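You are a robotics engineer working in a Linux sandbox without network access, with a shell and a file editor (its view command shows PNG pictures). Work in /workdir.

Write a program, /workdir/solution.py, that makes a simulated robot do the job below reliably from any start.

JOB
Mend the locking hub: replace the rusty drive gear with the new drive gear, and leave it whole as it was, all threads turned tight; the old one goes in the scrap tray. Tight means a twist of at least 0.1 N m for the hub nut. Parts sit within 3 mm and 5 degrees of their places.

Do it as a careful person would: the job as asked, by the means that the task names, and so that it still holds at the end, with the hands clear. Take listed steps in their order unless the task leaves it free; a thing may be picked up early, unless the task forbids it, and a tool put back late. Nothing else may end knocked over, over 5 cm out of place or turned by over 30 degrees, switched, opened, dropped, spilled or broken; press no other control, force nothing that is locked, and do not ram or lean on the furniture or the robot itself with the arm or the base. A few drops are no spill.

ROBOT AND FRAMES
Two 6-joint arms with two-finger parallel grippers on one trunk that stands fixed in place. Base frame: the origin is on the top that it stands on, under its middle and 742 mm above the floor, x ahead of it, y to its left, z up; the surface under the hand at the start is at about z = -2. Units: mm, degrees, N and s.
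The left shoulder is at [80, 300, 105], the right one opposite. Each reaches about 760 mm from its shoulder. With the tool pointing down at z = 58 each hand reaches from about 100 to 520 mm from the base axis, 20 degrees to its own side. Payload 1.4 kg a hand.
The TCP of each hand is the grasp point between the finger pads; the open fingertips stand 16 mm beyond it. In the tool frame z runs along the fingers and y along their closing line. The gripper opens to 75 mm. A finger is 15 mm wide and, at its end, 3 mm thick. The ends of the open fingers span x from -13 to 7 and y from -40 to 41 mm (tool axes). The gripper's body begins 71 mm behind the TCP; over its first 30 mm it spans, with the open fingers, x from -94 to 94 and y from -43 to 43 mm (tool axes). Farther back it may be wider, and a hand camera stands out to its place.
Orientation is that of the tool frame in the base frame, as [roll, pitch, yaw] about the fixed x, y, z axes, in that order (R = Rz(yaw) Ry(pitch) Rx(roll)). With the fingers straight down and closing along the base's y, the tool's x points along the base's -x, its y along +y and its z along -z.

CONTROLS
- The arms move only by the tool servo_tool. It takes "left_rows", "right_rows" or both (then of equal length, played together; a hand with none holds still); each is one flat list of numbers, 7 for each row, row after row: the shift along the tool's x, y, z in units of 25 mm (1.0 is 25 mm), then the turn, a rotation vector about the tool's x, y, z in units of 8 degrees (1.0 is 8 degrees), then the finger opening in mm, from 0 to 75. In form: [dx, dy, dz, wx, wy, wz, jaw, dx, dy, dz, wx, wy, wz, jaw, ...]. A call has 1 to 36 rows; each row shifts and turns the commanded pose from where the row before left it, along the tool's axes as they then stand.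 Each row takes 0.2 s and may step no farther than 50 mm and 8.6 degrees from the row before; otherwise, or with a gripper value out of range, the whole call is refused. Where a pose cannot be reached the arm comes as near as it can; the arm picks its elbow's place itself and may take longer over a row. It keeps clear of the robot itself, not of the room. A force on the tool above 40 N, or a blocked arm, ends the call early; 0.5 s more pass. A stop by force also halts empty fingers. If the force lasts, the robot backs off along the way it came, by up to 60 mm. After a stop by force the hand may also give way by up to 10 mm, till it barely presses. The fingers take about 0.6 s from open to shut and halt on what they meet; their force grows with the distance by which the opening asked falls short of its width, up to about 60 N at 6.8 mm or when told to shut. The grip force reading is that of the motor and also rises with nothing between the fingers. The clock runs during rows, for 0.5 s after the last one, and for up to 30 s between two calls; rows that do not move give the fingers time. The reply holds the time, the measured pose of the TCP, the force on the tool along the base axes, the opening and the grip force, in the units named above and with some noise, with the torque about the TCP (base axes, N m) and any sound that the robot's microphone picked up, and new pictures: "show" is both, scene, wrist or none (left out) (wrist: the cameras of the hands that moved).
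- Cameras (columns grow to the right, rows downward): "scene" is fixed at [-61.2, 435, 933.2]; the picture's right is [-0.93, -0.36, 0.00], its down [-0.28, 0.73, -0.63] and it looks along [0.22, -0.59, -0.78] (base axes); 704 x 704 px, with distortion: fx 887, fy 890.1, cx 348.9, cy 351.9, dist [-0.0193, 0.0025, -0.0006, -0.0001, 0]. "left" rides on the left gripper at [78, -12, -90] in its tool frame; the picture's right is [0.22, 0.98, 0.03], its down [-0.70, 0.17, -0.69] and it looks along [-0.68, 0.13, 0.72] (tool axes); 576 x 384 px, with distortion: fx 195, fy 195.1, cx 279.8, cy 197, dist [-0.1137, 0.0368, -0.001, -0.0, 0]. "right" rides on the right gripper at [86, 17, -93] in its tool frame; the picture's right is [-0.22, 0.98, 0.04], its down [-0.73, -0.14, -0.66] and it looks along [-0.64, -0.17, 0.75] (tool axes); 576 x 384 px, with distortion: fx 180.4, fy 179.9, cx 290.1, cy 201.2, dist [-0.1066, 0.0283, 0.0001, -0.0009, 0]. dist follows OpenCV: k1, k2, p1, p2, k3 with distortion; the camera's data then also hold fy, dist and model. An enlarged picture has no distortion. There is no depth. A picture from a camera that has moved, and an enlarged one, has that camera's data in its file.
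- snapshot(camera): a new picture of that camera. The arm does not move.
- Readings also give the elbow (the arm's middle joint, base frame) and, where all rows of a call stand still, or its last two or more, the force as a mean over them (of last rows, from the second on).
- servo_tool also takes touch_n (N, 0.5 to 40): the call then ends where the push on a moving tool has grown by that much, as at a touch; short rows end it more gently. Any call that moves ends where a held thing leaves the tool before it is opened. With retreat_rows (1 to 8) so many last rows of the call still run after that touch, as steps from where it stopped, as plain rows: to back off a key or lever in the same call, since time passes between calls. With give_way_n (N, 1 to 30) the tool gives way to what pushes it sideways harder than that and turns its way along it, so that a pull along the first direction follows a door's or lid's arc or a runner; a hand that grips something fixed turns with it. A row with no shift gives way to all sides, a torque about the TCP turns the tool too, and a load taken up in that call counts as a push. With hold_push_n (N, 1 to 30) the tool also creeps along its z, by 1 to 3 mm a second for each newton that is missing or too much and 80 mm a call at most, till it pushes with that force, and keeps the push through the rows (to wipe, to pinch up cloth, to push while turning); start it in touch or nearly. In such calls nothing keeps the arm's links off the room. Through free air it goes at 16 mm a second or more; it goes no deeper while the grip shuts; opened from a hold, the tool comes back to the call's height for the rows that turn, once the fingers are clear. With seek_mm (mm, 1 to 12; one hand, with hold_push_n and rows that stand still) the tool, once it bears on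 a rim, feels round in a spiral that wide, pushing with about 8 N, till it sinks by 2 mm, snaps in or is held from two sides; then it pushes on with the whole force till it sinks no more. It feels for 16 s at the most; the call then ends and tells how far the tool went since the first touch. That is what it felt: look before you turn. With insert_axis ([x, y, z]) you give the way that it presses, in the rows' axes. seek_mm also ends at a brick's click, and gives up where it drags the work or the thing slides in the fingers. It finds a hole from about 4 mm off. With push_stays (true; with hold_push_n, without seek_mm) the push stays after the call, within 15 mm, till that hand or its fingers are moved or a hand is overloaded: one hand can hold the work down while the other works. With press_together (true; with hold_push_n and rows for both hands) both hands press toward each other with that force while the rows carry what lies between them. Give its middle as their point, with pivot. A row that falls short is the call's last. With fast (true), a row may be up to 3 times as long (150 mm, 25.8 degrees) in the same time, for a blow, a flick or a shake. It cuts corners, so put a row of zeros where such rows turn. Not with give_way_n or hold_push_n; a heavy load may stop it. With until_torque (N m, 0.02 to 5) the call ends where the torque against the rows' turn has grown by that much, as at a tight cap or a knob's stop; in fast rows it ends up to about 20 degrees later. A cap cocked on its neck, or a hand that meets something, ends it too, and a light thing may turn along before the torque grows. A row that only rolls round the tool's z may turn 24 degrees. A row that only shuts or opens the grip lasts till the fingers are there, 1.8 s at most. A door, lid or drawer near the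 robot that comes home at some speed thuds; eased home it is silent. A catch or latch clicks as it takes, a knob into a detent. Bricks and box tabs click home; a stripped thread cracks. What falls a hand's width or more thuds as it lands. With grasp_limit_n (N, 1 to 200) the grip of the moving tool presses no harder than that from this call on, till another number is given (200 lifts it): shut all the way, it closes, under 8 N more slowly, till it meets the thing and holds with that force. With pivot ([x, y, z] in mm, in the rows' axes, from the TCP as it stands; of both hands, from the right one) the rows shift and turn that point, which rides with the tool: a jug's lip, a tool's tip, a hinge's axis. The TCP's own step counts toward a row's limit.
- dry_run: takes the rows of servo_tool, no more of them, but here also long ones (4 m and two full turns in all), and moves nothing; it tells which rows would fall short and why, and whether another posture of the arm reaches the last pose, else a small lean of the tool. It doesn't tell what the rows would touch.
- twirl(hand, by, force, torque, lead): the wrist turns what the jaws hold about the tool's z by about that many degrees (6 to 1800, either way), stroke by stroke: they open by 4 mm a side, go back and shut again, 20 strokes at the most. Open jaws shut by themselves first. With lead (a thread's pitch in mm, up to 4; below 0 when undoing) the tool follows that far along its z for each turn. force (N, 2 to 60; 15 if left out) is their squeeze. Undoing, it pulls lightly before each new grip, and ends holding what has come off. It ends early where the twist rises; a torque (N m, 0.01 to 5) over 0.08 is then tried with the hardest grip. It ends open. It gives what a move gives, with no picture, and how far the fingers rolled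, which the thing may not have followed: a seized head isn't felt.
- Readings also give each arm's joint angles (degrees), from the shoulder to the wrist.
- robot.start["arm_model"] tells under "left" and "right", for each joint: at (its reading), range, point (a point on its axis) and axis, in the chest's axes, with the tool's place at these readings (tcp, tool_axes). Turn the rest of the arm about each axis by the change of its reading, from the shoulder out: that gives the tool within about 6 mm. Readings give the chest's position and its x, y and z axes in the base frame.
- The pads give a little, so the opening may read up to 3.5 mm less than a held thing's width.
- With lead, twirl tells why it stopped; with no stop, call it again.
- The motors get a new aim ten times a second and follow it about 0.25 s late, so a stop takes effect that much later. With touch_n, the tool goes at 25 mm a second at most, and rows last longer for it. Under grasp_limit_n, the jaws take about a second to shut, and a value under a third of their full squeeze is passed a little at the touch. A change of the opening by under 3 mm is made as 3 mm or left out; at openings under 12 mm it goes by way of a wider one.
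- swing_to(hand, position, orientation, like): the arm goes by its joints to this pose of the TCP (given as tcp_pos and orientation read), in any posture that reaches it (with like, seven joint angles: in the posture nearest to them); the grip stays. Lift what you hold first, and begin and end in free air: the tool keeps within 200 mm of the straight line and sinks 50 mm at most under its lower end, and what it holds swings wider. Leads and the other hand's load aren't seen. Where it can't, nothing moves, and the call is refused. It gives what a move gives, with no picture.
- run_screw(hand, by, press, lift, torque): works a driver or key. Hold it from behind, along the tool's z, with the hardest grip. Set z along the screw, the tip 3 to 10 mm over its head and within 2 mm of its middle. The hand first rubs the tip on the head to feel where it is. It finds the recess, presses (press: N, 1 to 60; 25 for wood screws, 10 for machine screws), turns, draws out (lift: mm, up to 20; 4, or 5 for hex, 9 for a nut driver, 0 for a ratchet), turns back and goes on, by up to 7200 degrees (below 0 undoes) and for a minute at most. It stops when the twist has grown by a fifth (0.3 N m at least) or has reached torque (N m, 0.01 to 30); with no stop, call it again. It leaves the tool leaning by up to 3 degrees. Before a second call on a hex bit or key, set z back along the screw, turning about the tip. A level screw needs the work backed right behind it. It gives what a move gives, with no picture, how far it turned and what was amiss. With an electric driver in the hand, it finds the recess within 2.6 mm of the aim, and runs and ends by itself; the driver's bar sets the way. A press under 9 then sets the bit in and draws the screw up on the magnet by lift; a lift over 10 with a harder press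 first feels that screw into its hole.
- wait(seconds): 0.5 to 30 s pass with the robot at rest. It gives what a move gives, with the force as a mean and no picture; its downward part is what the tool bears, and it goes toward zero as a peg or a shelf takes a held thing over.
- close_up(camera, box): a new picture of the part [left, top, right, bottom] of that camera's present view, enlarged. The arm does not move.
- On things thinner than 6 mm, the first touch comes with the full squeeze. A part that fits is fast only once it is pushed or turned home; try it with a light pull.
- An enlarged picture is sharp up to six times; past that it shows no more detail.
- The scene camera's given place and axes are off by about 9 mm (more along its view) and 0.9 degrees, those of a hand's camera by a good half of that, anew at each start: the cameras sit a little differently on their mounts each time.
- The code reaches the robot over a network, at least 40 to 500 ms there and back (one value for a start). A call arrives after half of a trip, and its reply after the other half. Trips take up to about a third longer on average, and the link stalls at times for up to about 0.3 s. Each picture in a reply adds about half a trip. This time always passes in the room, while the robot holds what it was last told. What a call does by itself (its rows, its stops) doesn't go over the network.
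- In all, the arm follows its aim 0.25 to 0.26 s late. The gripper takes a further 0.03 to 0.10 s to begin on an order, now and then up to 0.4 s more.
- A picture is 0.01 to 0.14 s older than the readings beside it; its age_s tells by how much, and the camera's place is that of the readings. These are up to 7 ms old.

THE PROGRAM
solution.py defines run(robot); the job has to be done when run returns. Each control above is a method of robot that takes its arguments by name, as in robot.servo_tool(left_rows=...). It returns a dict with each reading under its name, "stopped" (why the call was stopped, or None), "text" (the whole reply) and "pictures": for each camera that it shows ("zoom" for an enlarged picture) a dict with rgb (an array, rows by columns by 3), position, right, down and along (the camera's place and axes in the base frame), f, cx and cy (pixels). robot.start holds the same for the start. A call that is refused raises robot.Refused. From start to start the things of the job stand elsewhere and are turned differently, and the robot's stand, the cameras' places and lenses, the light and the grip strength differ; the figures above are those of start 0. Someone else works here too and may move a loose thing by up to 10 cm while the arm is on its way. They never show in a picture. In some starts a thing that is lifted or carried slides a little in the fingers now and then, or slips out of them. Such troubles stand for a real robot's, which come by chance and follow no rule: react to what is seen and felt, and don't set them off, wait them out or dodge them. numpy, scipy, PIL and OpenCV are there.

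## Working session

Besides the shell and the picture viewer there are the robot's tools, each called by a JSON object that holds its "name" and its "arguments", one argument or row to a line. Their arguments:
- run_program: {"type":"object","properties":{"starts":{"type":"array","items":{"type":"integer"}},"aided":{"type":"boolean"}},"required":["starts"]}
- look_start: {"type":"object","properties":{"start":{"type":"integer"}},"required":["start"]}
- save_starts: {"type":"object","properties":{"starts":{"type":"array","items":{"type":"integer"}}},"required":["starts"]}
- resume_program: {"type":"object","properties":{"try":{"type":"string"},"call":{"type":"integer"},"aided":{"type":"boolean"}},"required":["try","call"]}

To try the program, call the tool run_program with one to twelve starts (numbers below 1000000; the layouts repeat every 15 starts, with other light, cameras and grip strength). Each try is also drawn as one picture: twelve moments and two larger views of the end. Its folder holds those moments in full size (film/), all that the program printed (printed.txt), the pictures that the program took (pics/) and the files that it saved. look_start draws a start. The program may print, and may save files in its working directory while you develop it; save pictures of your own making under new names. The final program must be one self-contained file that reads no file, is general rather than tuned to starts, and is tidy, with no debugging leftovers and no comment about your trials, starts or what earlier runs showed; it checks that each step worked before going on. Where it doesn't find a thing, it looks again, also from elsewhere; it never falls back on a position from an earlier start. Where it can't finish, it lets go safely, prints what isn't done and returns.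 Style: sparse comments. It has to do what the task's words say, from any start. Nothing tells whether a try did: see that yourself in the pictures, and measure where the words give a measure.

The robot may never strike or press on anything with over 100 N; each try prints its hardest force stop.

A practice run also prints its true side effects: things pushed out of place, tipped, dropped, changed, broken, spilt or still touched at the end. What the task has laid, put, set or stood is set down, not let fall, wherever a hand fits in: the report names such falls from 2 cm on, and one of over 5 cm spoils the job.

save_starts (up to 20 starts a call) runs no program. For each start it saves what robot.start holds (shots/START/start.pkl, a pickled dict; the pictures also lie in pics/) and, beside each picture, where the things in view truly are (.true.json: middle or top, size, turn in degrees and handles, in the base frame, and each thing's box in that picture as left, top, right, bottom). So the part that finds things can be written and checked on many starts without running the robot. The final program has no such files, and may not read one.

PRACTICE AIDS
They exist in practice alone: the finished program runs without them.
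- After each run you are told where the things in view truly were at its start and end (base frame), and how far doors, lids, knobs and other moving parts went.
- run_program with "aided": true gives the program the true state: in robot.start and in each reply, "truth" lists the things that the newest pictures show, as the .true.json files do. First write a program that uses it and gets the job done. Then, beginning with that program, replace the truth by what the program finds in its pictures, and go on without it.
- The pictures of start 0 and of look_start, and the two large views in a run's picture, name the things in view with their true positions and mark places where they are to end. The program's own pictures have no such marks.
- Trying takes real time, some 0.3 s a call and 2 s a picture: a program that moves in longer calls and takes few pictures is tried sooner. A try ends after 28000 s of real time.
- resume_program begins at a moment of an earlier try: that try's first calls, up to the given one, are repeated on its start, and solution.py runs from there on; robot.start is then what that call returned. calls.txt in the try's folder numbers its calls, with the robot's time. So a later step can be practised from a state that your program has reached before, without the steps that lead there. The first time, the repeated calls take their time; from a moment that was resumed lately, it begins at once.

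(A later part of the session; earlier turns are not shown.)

View /workdir/dev/t.png

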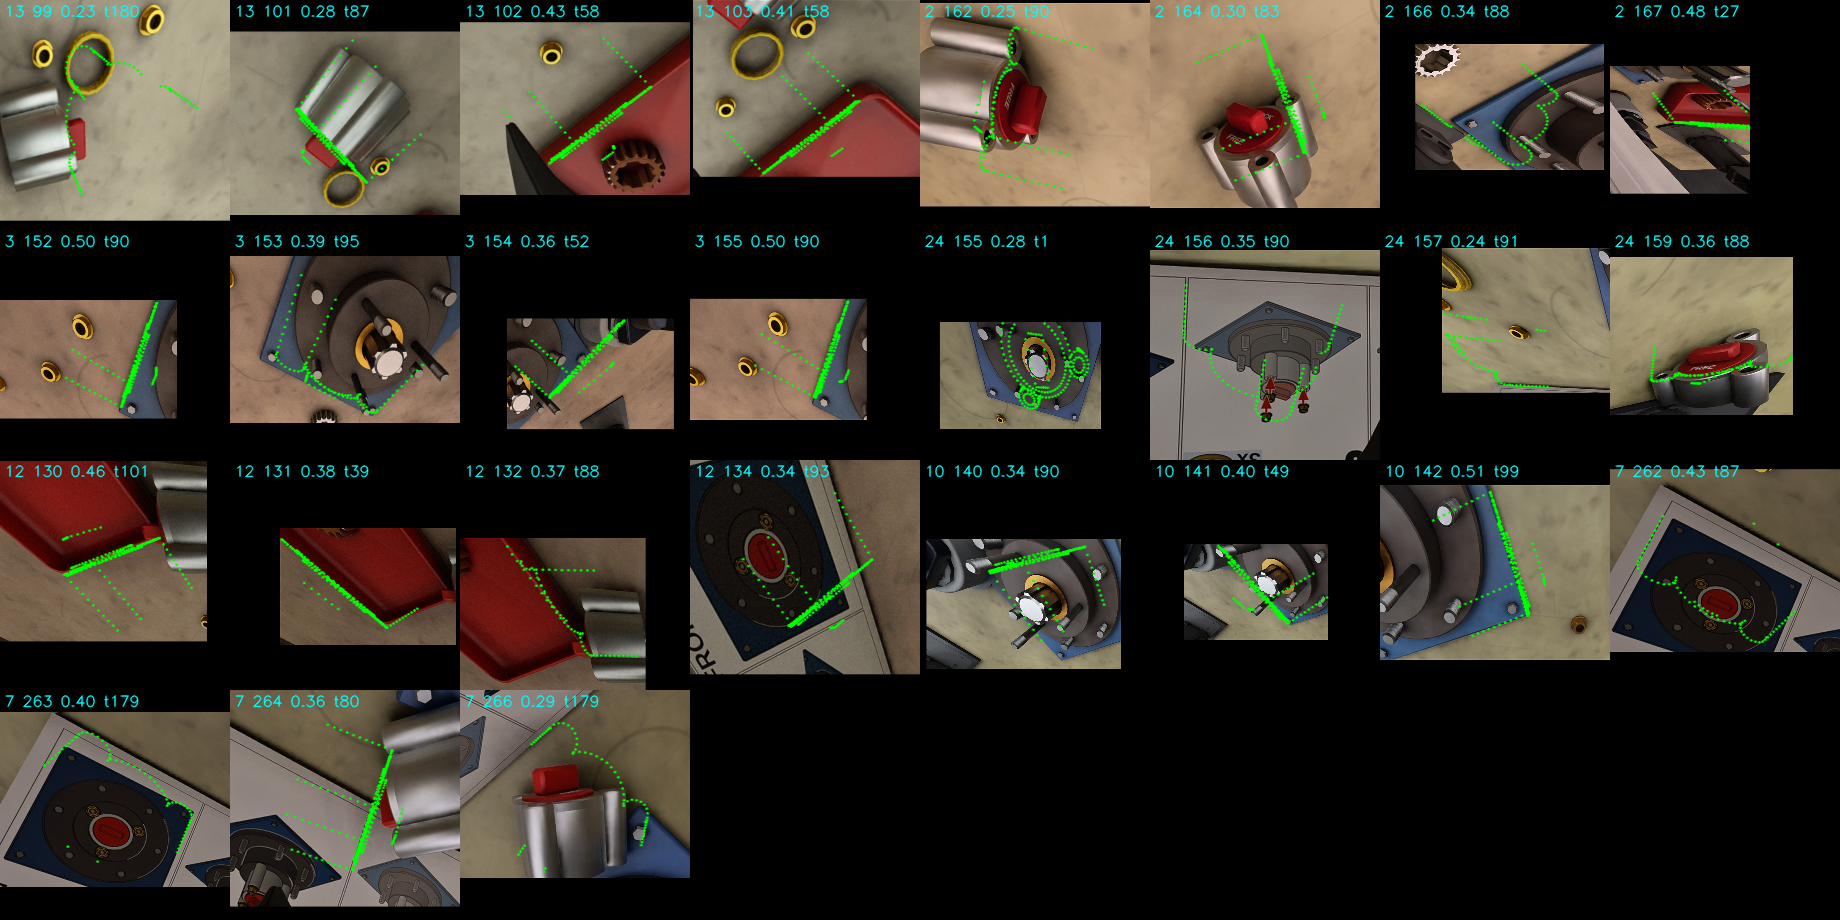

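```bash
cd /workdir/dev && wc -l src/*.py && cat src/a_vision.py src/b_models.py
```

```text
  381 src/a_vision.py
  227 src/b_models.py
  232 src/c_arm.py
  189 src/d_bench.py
  275 src/e_eyes.py
  498 src/f_job.py
 1802 total
"""Mends the locking hub: swaps the rusty drive gear for the new one and closes the hub again.

The arms read their own pose only roughly, so all fine work is steered by edge models of the
hub, its parts and the fingers, which are fitted to enlarged pictures of the hand cameras.
Lengths are in mm and angles in degrees; poses are 4x4 matrices.
"""
from collections import namedtuple
from itertools import chain

import cv2
import numpy as np
from numpy.linalg import inv, norm
from scipy.optimize import least_squares
from scipy.spatial.transform import Rotation

RNG = np.random.default_rng(0)


# ---------------------------------------------------------------- geometry

def frame(p=(0, 0, 0), w=(0, 0, 0)):
    T = np.eye(4)
    T[:3, :3] = cv2.Rodrigues(np.radians(np.asarray(w, float)))[0]
    T[:3, 3] = p
    return T


def step(x):
    return frame(x[:3], x[3:6])


def gap(A, B):
    """Shift and turn that lead from pose A to pose B, in A's axes."""
    D = inv(A) @ B
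    return np.r_[D[:3, 3], Rotation.from_matrix(D[:3, :3]).as_rotvec(degrees=True)]


def apply(T, P):
    return np.asarray(P, float) @ T[:3, :3].T + T[:3, 3]


def carried(poses, balls):
    """Balls (x, y, z, r) as they ride with each of a stack of poses."""
    middles = balls[:, :3] @ poses[:, :3, :3].swapaxes(1, 2) + poses[:, None, :3, 3]
    return np.concatenate([middles, 0 * middles[..., :1] + balls[:, 3:]], -1)


def raised(T, dz):
    return frame((0, 0, dz)) @ T


def unit(v):
    return v / (norm(v, axis=-1, keepdims=True) + 1e-12)


def spin(angle):
    return frame(w=(0, 0, angle))


def polar(r, angle):
    return r * np.array([np.cos(np.radians(angle)), np.sin(np.radians(angle))])


def bearing(v):
    return np.degrees(np.arctan2(v[1], v[0]))


def wrap(angle, period=360):
    return (angle + period / 2) % period - period / 2


def tilt(T):
    return np.degrees(np.arccos(np.clip(T[2, 2], -1, 1)))


# ---------------------------------------------------------------- pictures

ANY, BLUE, RED, GOLD, YELLOW, DARK, BRIGHT = range(7)


def tones(rgb):
    r, g, b = np.moveaxis(rgb, -1, 0)
    light = np.log(r + g + b + 40) / 3
    warm = .6 * g + .4 * r
    return np.stack([light, (.7 * b + .3 * g - r) / (b + r + 20), (r - g) / (r + g + 20),
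                     (warm - b) / (warm + b + 20), (g - b) / (g + b + 120), -light, light], -1)


class View:
    def __init__(self, pic):
        self.rgb = np.ascontiguousarray(pic["rgb"])
        self.img = cv2.GaussianBlur(self.rgb.astype(np.float32), (0, 0), 0.7)
        self.size = np.array(self.rgb.shape[1::-1])
        self.f = np.array([pic["f"], pic.get("fy", pic["f"])])
        self.c = np.array([pic["cx"], pic["cy"]])
        self.dist = np.array(pic.get("dist", np.zeros(5)), float)
        self.told = frame(pic["position"])
        axes = np.array([pic["right"], pic["down"], pic["along"]]).T
        self.told[:3, :3] = Rotation.from_matrix(axes).as_matrix()
        self.pose = self.told
        self.open, self.known_slopes = np.ones(self.rgb.shape[:2], np.uint8), {}

    def project(self, P):
        z = np.maximum(P[..., 2], 1e-3)
        x, y = P[..., 0] / z, P[..., 1] / z
        k1, k2, p1, p2 = self.dist[:4]
        r2 = np.minimum(x * x + y * y, 9)
        g = 1 + k1 * r2 + k2 * r2 * r2 + 2 * p1 * np.clip(y, -3, 3) + 2 * p2 * np.clip(x, -3, 3)
        return np.stack([x * g + p2 * r2, y * g + p1 * r2], -1) * self.f + self.c

    def pixels(self, points):
        return self.project(apply(inv(self.pose), points))

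    def ground(self, uv, z):
        """Where the rays through these pixels meet the level z."""
        want = (np.asarray(uv, float) - self.c) / self.f
        P = np.concatenate([want, np.ones(want.shape[:-1] + (1,))], -1)
        for _ in range(12):
            r2 = (P[..., :2] ** 2).sum(-1, keepdims=True)
            slope = np.maximum(1 + 3 * self.dist[0] * r2 + 5 * self.dist[1] * r2 * r2, .8)
            P[..., :2] += (want - (self.project(P) - self.c) / self.f) / slope
        rays, eye = P @ self.pose[:3, :3].T, self.pose[:3, 3]
        return eye + rays * (z - eye[2]) / np.minimum(rays[..., 2:], -1e-3)

    def box(self, P):
        """The part of the picture that holds these points (camera frame), or None."""
        uv = self.project(P[P[:, 2] > 10])
        if not len(uv):
            return None
        low, high = np.clip([uv.min(0) - 6, uv.max(0) + 6], 0, self.size)
        return [int(x) for x in (*low, *high)] if min(high - low) >= 16 else None

    def sample(self, uv, img=None):
        m = np.clip(uv, -1e4, 1e4).astype(np.float32)
        return cv2.remap(self.img if img is None else img, m[..., 0], m[..., 1],
                         cv2.INTER_LINEAR, borderMode=cv2.BORDER_REPLICATE)

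    def shows(self, uv):
        inside = ((uv > 3) & (uv < self.size - 4)).all(-1)
        at = np.clip(uv, 0, self.size - 1).round().astype(int)
        return inside & (self.open[at[..., 1], at[..., 0]] > 0)

    def cover(self, P, margin=4):
        """Marks the hull of these points (camera frame) as hiding what lies behind it."""
        hull = cv2.convexHull(np.clip(self.project(P), -8000, 8000).astype(np.int32))
        cv2.fillConvexPoly(self.open, hull, 0)
        cv2.polylines(self.open, [hull], True, 0, 2 * margin)

    def only_golden(self):
        """Hides all but the yellow and golden patches with their surroundings."""
        g, b = self.img[..., 1], self.img[..., 2]
        hue = (g - b) / (g + b + 20)
        self.open &= cv2.dilate((hue > max(.25, np.median(hue) + .17)).astype(np.uint8), np.ones((11, 11)))

    def normals(self, T, E):
        P = apply(T, E[:, :3])
        uv = self.project(P)
        t = unit(self.project(P + .05 * E[:, 3:6] @ T[:3, :3].T) - uv)
        return uv, np.c_[t[:, 1], -t[:, 0]]

    def edges(self, uv, n, tone, reach):
        """For each half pixel of each search line: the nearest edge's offset and its worth."""
        o = np.arange(-reach - 2.5, reach + 2.6, .5)
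        line = uv[:, None] + o[None, :, None] * n[:, None]
        t = np.c_[-n[:, 1], n[:, 0]][:, None]
        c = sum(self.sample(line + k * t) for k in (-1.3, 0, 1.3)) / 3
        g = norm(c[:, 6:-2] - c[:, 2:-6], axis=2)
        before, here, after = g[:, :-2], g[:, 1:-1], g[:, 2:]
        contrast = here / np.sqrt(c[:, 5:-5].mean(2) + 30)
        worth = contrast ** 2 / (contrast ** 2 + 1.5)
        hue = np.take_along_axis(tones(c), tone[:, None, None], 2)[..., 0]
        agrees = np.clip((hue[:, 10:] - hue[:, :-10]) / .1, 0, 1)
        worth *= np.where(tone[:, None] == ANY, 1, agrees) * ((here >= before) & (here > after))
        worth *= self.shows(line[:, 5:-5]) & (worth > .2)
        place = o[5:-5] + np.clip(.25 * (before - after) / np.minimum(before - 2 * here + after, -1e-6), -.5, .5)
        k = np.arange(worth.shape[1])
        low = np.maximum.accumulate(np.where(worth > 0, k, -9999), 1)
        high = np.minimum.accumulate(np.where(worth > 0, k, 9999)[:, ::-1], 1)[:, ::-1]
        near = np.clip(np.where(k - low < high - k, low, high), 0, k[-1])
        return np.take_along_axis(place, near, 1), np.take_along_axis(worth, near, 1)

    def slopes(self, shrink):
        """For each tone, the way in which it grows, in a picture that is smaller by that factor."""
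        if shrink in self.known_slopes:
            return self.known_slopes[shrink]
        small = lambda img: cv2.resize(img, None, fx=1 / shrink, fy=1 / shrink, interpolation=cv2.INTER_AREA)
        du, dv = np.gradient(tones(cv2.GaussianBlur(small(self.img), (0, 0), 1)), axis=(1, 0))
        gain = small(self.open)[..., None] / np.sqrt(du * du + dv * dv + .025 ** 2)
        slopes = np.stack([(d * gain).astype(np.float16) for d in (du, dv)], -1)
        slopes[[0, -1]] = slopes[:, [0, -1]] = 0
        return self.known_slopes.setdefault(shrink, slopes)

    def bare(self, points):
        """Which pixels show bare table: the large, even patches of the commonest colour at these points."""
        logs = np.log(cv2.GaussianBlur(self.img, (0, 0), 1.2) + 6)
        hue, light = logs @ [[1, .5], [-1, .5], [0, -1]], logs.mean(2)
        uv = self.pixels(points[norm(points - self.pose[:3, 3], axis=1) < 3 * self.pose[2, 3]])
        u, v = uv[self.shows(uv)].astype(int).T
        if len(u) < 20:
            return 0 * self.open
        hues, lights = (x[v, u][::len(u) // 600 + 1] for x in (hue, light))
        alike = norm(hues[:, None] - hues, axis=2) < .045
        table = alike[np.argmax(alike @ (np.exp(lights) * np.clip(hues[:, 1], .02, .2)))]
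        off = norm((hue - np.median(hues[table], 0)) / (.06, .085), axis=2)
        mask = ((off < 1) & (np.hypot(*np.gradient(light)) < .06)).astype(np.uint8)
        holes = cv2.connectedComponents(1 - mask)[1]
        mask[np.bincount(holes.ravel())[holes] < 40] = 1
        mask = cv2.morphologyEx(mask * self.open, cv2.MORPH_OPEN, np.ones((5, 5)))
        patch = cv2.connectedComponents(mask)[1]
        area, offs, sums = (np.bincount(patch.ravel(), x.ravel()) for x in (mask, off, light))
        sure = (area > 800) & (np.bincount(patch[v, u], minlength=len(area)) > 10)
        return mask * (sure & (offs < .65 * area) & (sums > (np.median(lights[table]) - .35) * area))[patch]


Fit = namedtuple("Fit", "share pose")


def best(fits):
    return max(fits, key=lambda fit: fit.share)


def search_lines(shots, T, spread):
    lines = []
    for view, model in shots:
        M = inv(view.pose) @ T
        E = model(inv(M)[:3, 3])
        uv, n = view.normals(M, E)
        seen = view.shows(uv)
        if seen.any():
            E, uv, n = E[seen], uv[seen], n[seen]
            J = np.stack([((view.project(apply(M @ step(d), E[:, :3])) - uv) * n).sum(1)
                          for d in 1e-3 * np.eye(6)], 1) * 1e3
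            lines.append((view, E, uv, n, J))
    if sum(len(line[1]) for line in lines) < 12:
        return None
    J = np.vstack([line[4] for line in lines])
    reach = int(np.clip(3 * np.percentile(norm(J @ spread, axis=1), 90), 5, 70))
    found = [view.edges(uv, n, E[:, 7].astype(int), reach) for view, E, uv, n, _ in lines]
    place, worth = (np.vstack(x) for x in zip(*found))
    return J, place, worth, np.concatenate([line[1][:, 6] for line in lines]), reach


def align(shots, guess, doubt, tries=60):
    """Fits an object's pose to shots (view, edge model), and tells what share of its edges was found.

    doubt is how far the guess may be off along and about each of the object's axes. Many starting
    poses each settle on the edges nearest to them, and the one that explains most edges wins.
    """
    doubt = np.asarray(doubt, float)
    T = guess
    for width, count in ((1, tries), (.4, tries // 2), (.15, tries // 3), (0, 1)):
        lines = search_lines(shots, T, np.diag(doubt * width))
        if lines is None:
            return Fit(0., guess)
        J, place, worth, weight, reach = lines
        rows, JJ = np.arange(len(J)), (J[:, :, None] * J[:, None]).reshape(len(J), 36)
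        home = gap(T, guess)
        scale = width * np.linspace(0, 1.3, max(count, 1))[:, None]
        X = RNG.normal(size=(len(scale), 6)) * doubt * scale
        blur = np.maximum(1, width * np.median(norm(J * doubt, axis=1)) * RNG.uniform(.1, .8, scale.shape))
        for cooled in np.r_[np.linspace(0, 1, 8), 1, 1]:
            sigma = blur ** (1 - cooled) * .8 ** cooled
            at = X @ J.T
            k = np.clip(np.round(2 * (at + reach)).astype(int), 0, 4 * reach)
            target, value = place[rows, k], worth[rows, k] * weight
            w = value / (1 + ((target - at) / sigma) ** 2) ** 2 / sigma ** 2
            info = (w @ JJ).reshape(-1, 6, 6)
            X = np.linalg.solve(info + np.diag(doubt ** -2), ((w * target) @ J + home / doubt ** 2)[..., None])[..., 0]
        support = (value * np.exp(-.5 * ((target - X @ J.T) / .8) ** 2)).sum(1)
        winner = np.argmax(support - .5 * (((X - home) / doubt) ** 2).sum(1))
        T = T @ step(X[winner])
    return Fit(support[winner] / max(weight.sum(), 50), T)


def scan(view, model, guesses, reach, pitch, count=5):
    """Slides each guess over a level grid; returns the best few placements."""
    to_camera = inv(view.pose)
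    ticks = pitch * np.arange(-np.ceil(reach / pitch), np.ceil(reach / pitch) + 1)
    shifts = np.stack([*np.meshgrid(ticks, ticks), 0 * ticks + 0 * ticks[:, None]], -1).reshape(-1, 3)
    shrink = np.clip(.55 * pitch * view.f[0] / max(apply(to_camera, guesses[0][:3, 3])[2], 50), 1, 16)
    shrink = 2 ** (round(3 * np.log2(shrink)) / 3)
    slopes, found = view.slopes(shrink), []
    for guess in guesses:
        M = to_camera @ guess
        E = model(inv(M)[:3, 3])
        E = E[np.linspace(0, len(E) - 1, min(len(E), 150)).astype(int)]
        n, tone = view.normals(M, E)[1], E[:, 7].astype(int)
        uv = view.project(apply(M, E[:, :3]) + (shifts @ to_camera[:3, :3].T)[:, None])
        at = np.clip((uv + .5) / shrink, 0, np.array(slopes.shape[1::-1]) - 1).astype(int)
        slope = slopes[at[..., 1], at[..., 0], tone]
        across, along = (slope * n).sum(-1), (slope * n[:, ::-1] * (1, -1)).sum(-1)
        score = (across * np.where(tone == ANY, across, abs(across)) - along ** 2 / 2) @ E[:, 6] / E[:, 6].sum()
        peaks = np.flatnonzero(score >= cv2.dilate(score.reshape(len(ticks), -1), np.ones((3, 3))).ravel())
        found += [Fit(score[i], frame(shifts[i]) @ guess) for i in peaks[np.argsort(-score[peaks])[:count]]]
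    return sorted(found, key=lambda fit: -fit.share)[:count]


# ---------------------------------------------------------------- edge models
# An edge sample is a point, its tangent, a weight and the tone on its inner (left) side.

BACKWARDS = [1, 1, 1, -1, -1, -1]


def stroke(points, n):
    """n samples on each leg of a polyline."""
    V = np.asarray(points, float)
    legs = np.diff(V, axis=0)
    P = V[:-1, None] + legs[:, None] * ((np.arange(n) + .5) / n)[:, None]
    return np.c_[P.reshape(-1, 3), np.repeat(unit(legs), n, 0)]


def ring(r, z, n, c=(0, 0)):
    a = (np.arange(n) + .5) * 2 * np.pi / n
    return np.c_[c[0] + r * np.cos(a), c[1] + r * np.sin(a), 0 * a + z, -np.sin(a), np.cos(a), 0 * a]


def polygon(r, z, sides, n, c=(0, 0), phase=0):
    """A regular polygon whose sides lie r from its middle."""
    x, y = polar(r / np.cos(np.pi / sides), phase + (np.arange(sides + 1) - .5) * 360 / sides)
    return stroke(np.c_[c[0] + x, c[1] + y, 0 * x + z], n)


def oblong(a, b, z, n):
    return stroke([[a, -b, z], [a, b, z], [-a, b, z], [-a, -b, z], [a, -b, z]], n)


def star(flank, z, count, n):
    """A loop of equal teeth, from the points (distance out, half width) of one flank."""
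    tooth = [(r, -w, z) for r, w in flank] + [(r, w, z) for r, w in flank[::-1]]
    V = np.vstack([apply(spin(i * 360 / count), tooth) for i in range(count)])
    return stroke(np.r_[V, V[:1]], n)


def outline(loop, profile, eye):
    """Level parts of the silhouette of a convex stack of loops, given from the bottom up as (r, z)."""
    E = [loop(r, z) for r, z in profile]
    out = np.c_[E[0][:, 4], -E[0][:, 3]]
    faces = [np.full(len(out), eye[2] < profile[0][1])]
    for i, e in enumerate(E):
        dr, dz = np.subtract(profile[i + 1], profile[i]) if i + 1 < len(E) else (-1, 0)
        d = eye - e[:, :3]
        faces.append((d[:, :2] * out).sum(1) * dz - d[:, 2] * dr > 0)
    return np.vstack([e[faces[i] != faces[i + 1]] * (1 if eye[2] > e[0, 2] else BACKWARDS) for i, e in enumerate(E)])


def flanks(r, z0, z1, n, eye, c=(0, 0)):
    """The two upright silhouette lines of a cylinder."""
    d = eye[:2] - c
    half = np.degrees(np.arccos(min(r / (norm(d) + 1e-9), 1)))
    a, b = c + polar(r, bearing(d) + half), c + polar(r, bearing(d) - half)
    return np.vstack([stroke([[*a, z0], [*a, z1]], n), stroke([[*b, z1], [*b, z0]], n)])


def mark(E, tone=ANY, weight=1.):
    return np.c_[E, np.full(len(E), weight), np.full(len(E), tone)]


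def drum(r, z0, z1, tone):
    """A rough model: the silhouette of an upright cylinder."""
    return lambda eye: mark(np.r_[outline(lambda r, z: ring(r, z, 28), [(r, z0), (r, z1)], eye),
                                  flanks(r, z0, z1, 2, eye)], tone)


def unhidden(parts, eye, posts):
    """Drops the samples that lie behind upright cylinders (x, y, r, z0, z1)."""
    E = np.vstack(parts)
    d = eye - E[:, :3]
    dz = np.where(abs(d[:, 2]) < 1e-6, 1e-6, d[:, 2])
    keep = np.ones(len(E), bool)
    for x, y, r, z0, z1 in posts:
        ta, tb = (z0 - E[:, 2]) / dz, (z1 - E[:, 2]) / dz
        t0, t1 = np.maximum(np.minimum(ta, tb), 0), np.minimum(np.maximum(ta, tb), 1)
        q = E[:, :2] - (x, y)
        t = np.clip(-(q * d[:, :2]).sum(1) / ((d[:, :2] ** 2).sum(1) + 1e-9), t0, t1)
        keep &= (t1 <= t0) | (norm(q + t[:, None] * d[:, :2], axis=1) >= r)
    return E[keep]


def scaled(model, s, **options):
    return lambda eye: model(eye / s, **options) * [s, s, s, 1, 1, 1, 1, 1]


# Sizes of the hub and its parts at scale 1. Each frame has its origin under the thing's middle.
STUD_CIRCLE, STUD_TOP, STUD_ANGLES = 37., 117.2, (0, 120, 240)
BODY_TOP, GEAR_SEAT, SPRING_SEAT, SHAFT_TOP, CAP_TOP = 53., 54.8, 78.2, 93.4, 103.
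NUT_HEIGHT, PITCH, THREAD_TOP = 11., 1.25, 112.5


def finger_edges(eye, jaw):
    outer = [[5.55, 24.2, -50.9], [5.75, 14, -26.9], [5.6, 7.77, -11.73], [5.62, 3, 15]]
    tip = [[6.38, 2.3, 14.66], [6.38, 1.1, 14.66]]
    back = [[5.6, 0, 15.3], [-5.17, 0, 15.4], [-17.3, 0, 1.9], [-31.1, .96, -13.3], [-44.9, 1.88, -28.6]]
    front = [[5.6, 0, 15.3], [5.6, 0, 2], [5.6, 2.28, -35]]
    parts = []
    for side in (1, -1):
        E = np.vstack([stroke(outer, 10), stroke(tip, 4), stroke(back if side * eye[1] < jaw / 2 else front, 8)])
        E[:, 1] += jaw / 2
        parts.append(E * [1, side, 1, side, 1, side])
    return mark(np.vstack(parts), DARK)


def finger_hulls(jaw):
    tip = [[6, 0, 15.5], [6, 3, 15.5], [-5.5, 0, 15.5], [6, 8, -12], [6, .5, -12], [-30, .5, -12]]
    root = [[6, 8, -12], [6, .5, -12], [-30, .5, -12], [6, 25, -52], [6, 25, -71], [6, 2, -71], [-80, 2, -71]]
    hulls = [(np.array(h) + [0, jaw / 2, 0]) * [1, side, 1] for h in (tip, root) for side in (1, -1)]
    return hulls + [np.array([[x, y, z] for x in (-80, -10) for y in (-70, 70) for z in (-55, -100)])]


def hand_balls(jaw):
    back = stroke([[-4.6, 1, 15], [-17, 1, 1.5], [-44, 3, -29], [-70, 5, -58]], 5)[:, :3]
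    front = stroke([[4.6, 2, 15], [4.6, 6.8, -12], [4.6, 23, -51], [-60, 23, -66]], 5)[:, :3]
    side = stroke([[-4, 2, 15], [-14, 6, -12], [-30, 21, -51]], 4)[:, :3]
    finger = np.insert(np.vstack([[[4.6, 1.5, 14.5], [-4.2, 1.5, 14.5]], back, front, side]), 3, 1, axis=1)
    body = [[x, y, -91, 22] for x in (-72, -44, -16) for y in (-24, 24)]
    body += [[20, 0, -90, 16], [50, 0, -90, 16], [-44, 0, -135, 40], [-44, 0, -180, 40]]
    return np.vstack([(finger + [0, jaw / 2, 0, 0]) * [1, way, 1, 1] for way in (1, -1)] + [body])


def hub_edges(eye, capped=True, dial=False):
    parts = [mark(outline(lambda r, z: polygon(r, z, 4, 25), [(93.5, 0), (95, 1.4), (95, 4.4), (93.5, 5.9)], eye), BLUE),
             mark(outline(lambda r, z: ring(r, z, 80), [(80.4, 6), (81.9, 7.4), (81.9, 16.5), (80.4, 18)], eye)
                  * BACKWARDS, BLUE),
             mark(ring(48, 52.45, 40), ANY, .5)]
    parts += [mark(polygon(4, 11.7, 6, 1, polar(115.9, a)), BRIGHT) for a in range(45, 360, 90)]
    parts += [mark(ring(4.7, 46.25, 14, polar(68, a)), BRIGHT) for a in range(30, 360, 60)]
    parts += [mark(ring(2.7, STUD_TOP, 16, polar(STUD_CIRCLE, a)), BRIGHT) for a in STUD_ANGLES]
    posts = [(0, 0, 80, 8, 16), (0, 0, 47, 18, 52.4)] + [(*polar(68, a), 6.5, 18, 44) for a in range(30, 360, 60)]
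    if dial:
        parts.append(mark(ring(23.8, 104.4, 40), RED, .5))
    if capped:
        posts += [(0, 0, 32, 55, 103)] + [(0, y, 7.5, 106, 124) for y in (-12, 0, 12)]
        posts += [(*polar(STUD_CIRCLE, a), 11, 55, 114) for a in STUD_ANGLES]
    else:
        posts += [(0, 0, 24, 55, 100)] + [(*polar(STUD_CIRCLE, a), 5, 55, 114) for a in STUD_ANGLES]
    return unhidden(parts, eye, posts)


def hub_rough(eye):
    parts = [mark(polygon(95, 3, 4, 12), BLUE), mark(ring(82, 12, 36) * BACKWARDS, BLUE), mark(ring(24, 105, 24), RED)]
    return unhidden(parts, eye, [(0, 0, 47, 18, 100)])


def nut_edges(eye):
    top, posts = ring(6.32, NUT_HEIGHT, 30), [(0, 0, 8.3, 0, 1)]
    flange = mark(outline(lambda r, z: ring(r, z, 30), [(8.62, .3), (8.62, 1)], eye), GOLD)
    if eye[2] > NUT_HEIGHT:
        parts = [mark(top), mark(ring(4.26, NUT_HEIGHT, 24) * BACKWARDS, GOLD)]
    else:
        parts = [mark(top[top[:, :2] @ eye[:2] > 0] * BACKWARDS, GOLD)]
    if eye[2] < 0:
        parts.append(mark(ring(4.26, 0, 24), ANY, .6))
    for a in range(30, 390, 60):
        corner = polar(7.48, a)
        if max(polar(1, a + side) @ (eye[:2] - corner) for side in (30, -30)) > 0:
            parts.append(mark(stroke([[*corner, 2.2], [*corner, 9.8]], 8)))
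    return np.r_[unhidden([flange], eye, [(0, 0, 7.3, 2, NUT_HEIGHT)]), unhidden(parts, eye, posts)]


def cap_edges(eye):
    parts = [mark(outline(lambda r, z: ring(r, z, 50), [(23.8, 49.8), (23.8, 51.8)], eye), RED),
             mark(ring(29.7, 48.7, 50), ANY, .7),
             mark(outline(lambda r, z: oblong(5.9 + r, 15.95 + r, z, 6), [(0, 51), (0, 66.2), (-1.5, 67.7)], eye))]
    posts = [(0, 0, 29, 3, 46)] + [(0, y, 4.5, 52, 66) for y in range(-10, 11, 5)]
    for tube in polar(STUD_CIRCLE, STUD_ANGLES).T:
        parts += [mark(flanks(9.76, 5, 47, 10, eye, tube)), mark(ring(9.76, 49.7, 20, tube)), mark(ring(5.6, 49.7, 14, tube))]
        posts.append((*tube, 8.8, 2, 48))
    return unhidden(parts, eye, posts)


def spring_edges(eye):
    turned = np.arange(-72, 1) * 22.5
    coil = np.c_[polar(18, turned + 90).T, 14.6 + 2.83 * turned / 360]
    E, wire = stroke(coil, 3), stroke(coil, 7)[:, :3] - eye
    side = np.c_[1.55 * unit(np.cross(E[:, 3:], eye - E[:, :3])), 0 * E[:, 3:]]
    rays = unit(np.r_[E + 1.5 * side, E - 1.5 * side][:, :3] - eye)
    clear = ((wire ** 2).sum(1) - (rays @ wire.T) ** 2).min(1) > 4
    return mark(np.r_[E + side, (E - side) * BACKWARDS][clear], YELLOW)


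GEAR_FACE = np.r_[star([(19.2, 2.15), (20.37, 1.13), (22.6, .41)], 21, 18, 1),
                  star([(15.55, 3.97), (13.59, 1.63)], 21, 6, 4) * BACKWARDS]
GEAR_FOOT = star([(18.93, 2.52), (23.84, 1.04)], 2.5, 18, 2)
GEAR_RIDGES = np.vstack([stroke(apply(spin(a), [[23.84, w, 3], [23.84, w, 18]]), 7)
                         for a in range(0, 360, 20) for w in (-1.04, 1.04)])


def gear_edges(eye):
    if eye[2] < 10.5:
        return gear_edges(eye * (1, -1, -1) + (0, 0, 21)) * (1, -1, -1, 1, -1, -1, 1, 1) + (0, 0, 21, 0, 0, 0, 0, 0)
    facing = lambda E: E[(unit(E[:, :2]) * unit(eye[:2] - E[:, :2])).sum(1) > .3]
    steep = np.clip((eye[2] - 21) / norm(eye) / .4, .08, 1)
    ridges = [mark(facing(GEAR_RIDGES), ANY, 1 - steep), mark(flanks(23.4, 3, 18, 12, eye), ANY, 1 - steep)]
    return np.vstack([mark(GEAR_FACE, ANY, steep), mark(facing(GEAR_FOOT), ANY, .5)] + ridges * bool(steep < 1))


def washer_edges(eye):
    E = outline(lambda r, z: ring(r, z, 130), [(23, .3), (23, 4.2)], eye)
    return mark(E[E[:, :2] @ eye[:2] > 0])


def gear_rough(eye):
    if abs(eye[2] - 21) < .25 * norm(eye):
        return drum(23, 2, 19, BLUE)(eye)
    return mark(np.r_[ring(20.3, 21, 24), ring(14.6, 21, 20) * BACKWARDS], BLUE)


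# A solid is (x, y, half length, half width, rounding, top). grips gives the width for each heading of
# the hand and high the fingertips' height there; waist is where a tumbled thing is taken, wall a ring's
# thickness, and entry the height in the hub at which the fit begins.
Kind = namedtuple("Kind", "name solids edges rough period grips high waist wall lean force entry", defaults=[None] * 10)

HUB = Kind("hub", [(0, 0, 95, 95, 0, 6), (0, 0, 0, 0, 82, 18), (0, 0, 0, 0, 48, BODY_TOP), (0, 0, 0, 0, 13, SHAFT_TOP)]
           + [(*polar(115.9, a), 0, 0, 6, 12) for a in range(45, 360, 90)]
           + [(*polar(68, a), 0, 0, 6.5, 47) for a in range(30, 360, 60)]
           + [(*polar(STUD_CIRCLE, a), 0, 0, 4, STUD_TOP) for a in STUD_ANGLES], hub_edges, hub_rough, 90)
NUT = Kind("nut", [(0, 0, 0, 0, 8.7, NUT_HEIGHT)], nut_edges, drum(8, 0, 10, GOLD), 60,
           dict.fromkeys(range(0, 360, 60), 12.6), high=4.6, waist=3, lean=0, force=40, entry=STUD_TOP)
CAP = Kind("cap", [(0, 0, 0, 0, 30, 50), (0, 0, 0, 0, 24, 52), (0, 0, 6, 16, 0, 68)]
           + [(*polar(STUD_CIRCLE, a), 0, 0, 10, 50) for a in STUD_ANGLES], cap_edges, drum(23.8, 50, 52, RED), 360,
           {90: 12, 270: 12, 0: 32, 180: 32}, high=56.5, waist=62, lean=20, force=200, entry=STUD_TOP)
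SPRING = Kind("spring", [(0, 0, 0, 0, 19.6, 16.4)], spring_edges, drum(19.5, 2, 14, YELLOW), 360,
              dict.fromkeys(STUD_ANGLES, 39), high=4.5, waist=8, wall=3, lean=0, force=30, entry=SHAFT_TOP)
NEW_GEAR = Kind("new gear", [(0, 0, 0, 0, 23.8, 21)], gear_edges, gear_rough, 60,
                dict.fromkeys(range(0, 360, 20), 46), high=9, waist=11.5, wall=8, lean=0, force=200, entry=SHAFT_TOP)
OLD_GEAR = NEW_GEAR._replace(name="rusty gear", rough=drum(23, 2, 20, RED))
WASHER = Kind("washer", [(0, 0, 0, 0, 23, 4.2)], washer_edges, period=0)


def tray_kind(a, b):
    walls = [(x * (a - 3), 0, 0, b - 3, 3, 31) for x in (-1, 1)] + [(0, y * (b - 3), a - 3, 0, 3, 31) for y in (-1, 1)]
    return Kind("scrap tray", [(0, 0, a, b, 0, 3)] + walls)


class Thing:
    def __init__(self, kind, pose, size=1., seat=None):
        self.kind, self.name, self.pose, self.seat, self.lost = kind, kind.name, pose, seat, False
        self.resize(size)

    def resize(self, size):
        self.size, S = size, size * np.array(self.kind.solids, float)
        self.shape, self.radius, self.height = S, (norm(S[:, :2], axis=1) + norm(S[:, 2:4], axis=1) + S[:, 4]).max(), S[:, 5].max()

    @property
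    def at(self):
        return self.pose[:3, 3]

    @property
    def yaw(self):
        return bearing(self.pose[:2, 0])

    @property
    def middle(self):
        return apply(self.pose, (0, 0, self.height / 2))

    @property
    def top(self):
        return apply(self.pose, self.hull())[:, 2].max()

    @property
    def tumbled(self):
        return tilt(self.pose) > 9

    def model(self, **options):
        return scaled(self.kind.edges, self.size, **options)

    def spot(self, z, r=0., angle=0.):
        return self.pose @ frame(self.size * np.r_[polar(r, angle), z])

    def hull(self, margin=0.):
        return np.vstack([ring(self.radius + margin, z, 12)[:, :3] for z in (0, self.height)])

    def solids(self):
        S = self.shape
        middles = apply(self.pose, np.c_[S[:, :2], S[:, 5]])
        if self.tumbled:
            return np.array([[*self.middle[:2], 0, 0, self.radius, self.top, 0]])
        return np.c_[middles[:, :2], S[:, 2:5], middles[:, 2], np.full(len(S), self.yaw)]

    def grasps(self):
        """The tool's poses in this thing's frame for taking it, each with its width and its merit."""
        kind = self.kind
        return [(hand((0, 0, kind.high * self.size), a, lean) @ frame((0, 0, -TIP)), width * self.size, -width - abs(lean))
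                for a, width in kind.grips.items() for lean in (kind.lean, 25, -28)]

    def rescues(self):
        """The same for a thing that has tumbled or is hemmed in: the fingers close level, from any side."""
        kind, axis, options = self.kind, self.pose[:3, 2], []
        headings = bearing(axis) + np.arange(0, 360, 30 if abs(axis[2]) > .85 else 90)
        tools = [hand(self.spot(kind.waist)[:3, 3], a, lean) for a in headings for lean in range(-36, 37, 9)]
        for grasp in inv(self.pose) @ tools @ frame((0, 0, min(.4 * self.radius, 6) - TIP)):
            x, y, z = abs(grasp[:3, 1])
            if z < .4:
                width = self.size * (12 * x + 32 * y) if kind is CAP else 2 * self.radius - 2
                merit = 2 * min(tilt(grasp), 150) + .3 * tilt(grasp) - width - 400
                options.append((grasp, width, merit))
                if kind.wall and tilt(grasp) > 160:
                    options.append((grasp @ frame((0, self.radius - kind.wall / 2, 0)), kind.wall, merit - 40))
            elif z > .9 and kind is not CAP:
                options.append((grasp, self.height, tilt(self.pose @ grasp) - 450))
        return options

    def lies(self, middle, tilts):
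        """Poses of this thing with its middle at this point, for each tilt toward so many sides."""
        return [frame(middle, (0, 0, side)) @ frame(w=(0, angle, 0)) @ frame((0, 0, -self.height / 2))
                for angle, sides in tilts.items() for side in np.arange(sides) * 360 / sides]

    def seats(self):
        return np.array([self.seat @ spin(a) for a in range(0, 360, self.kind.period)])
```

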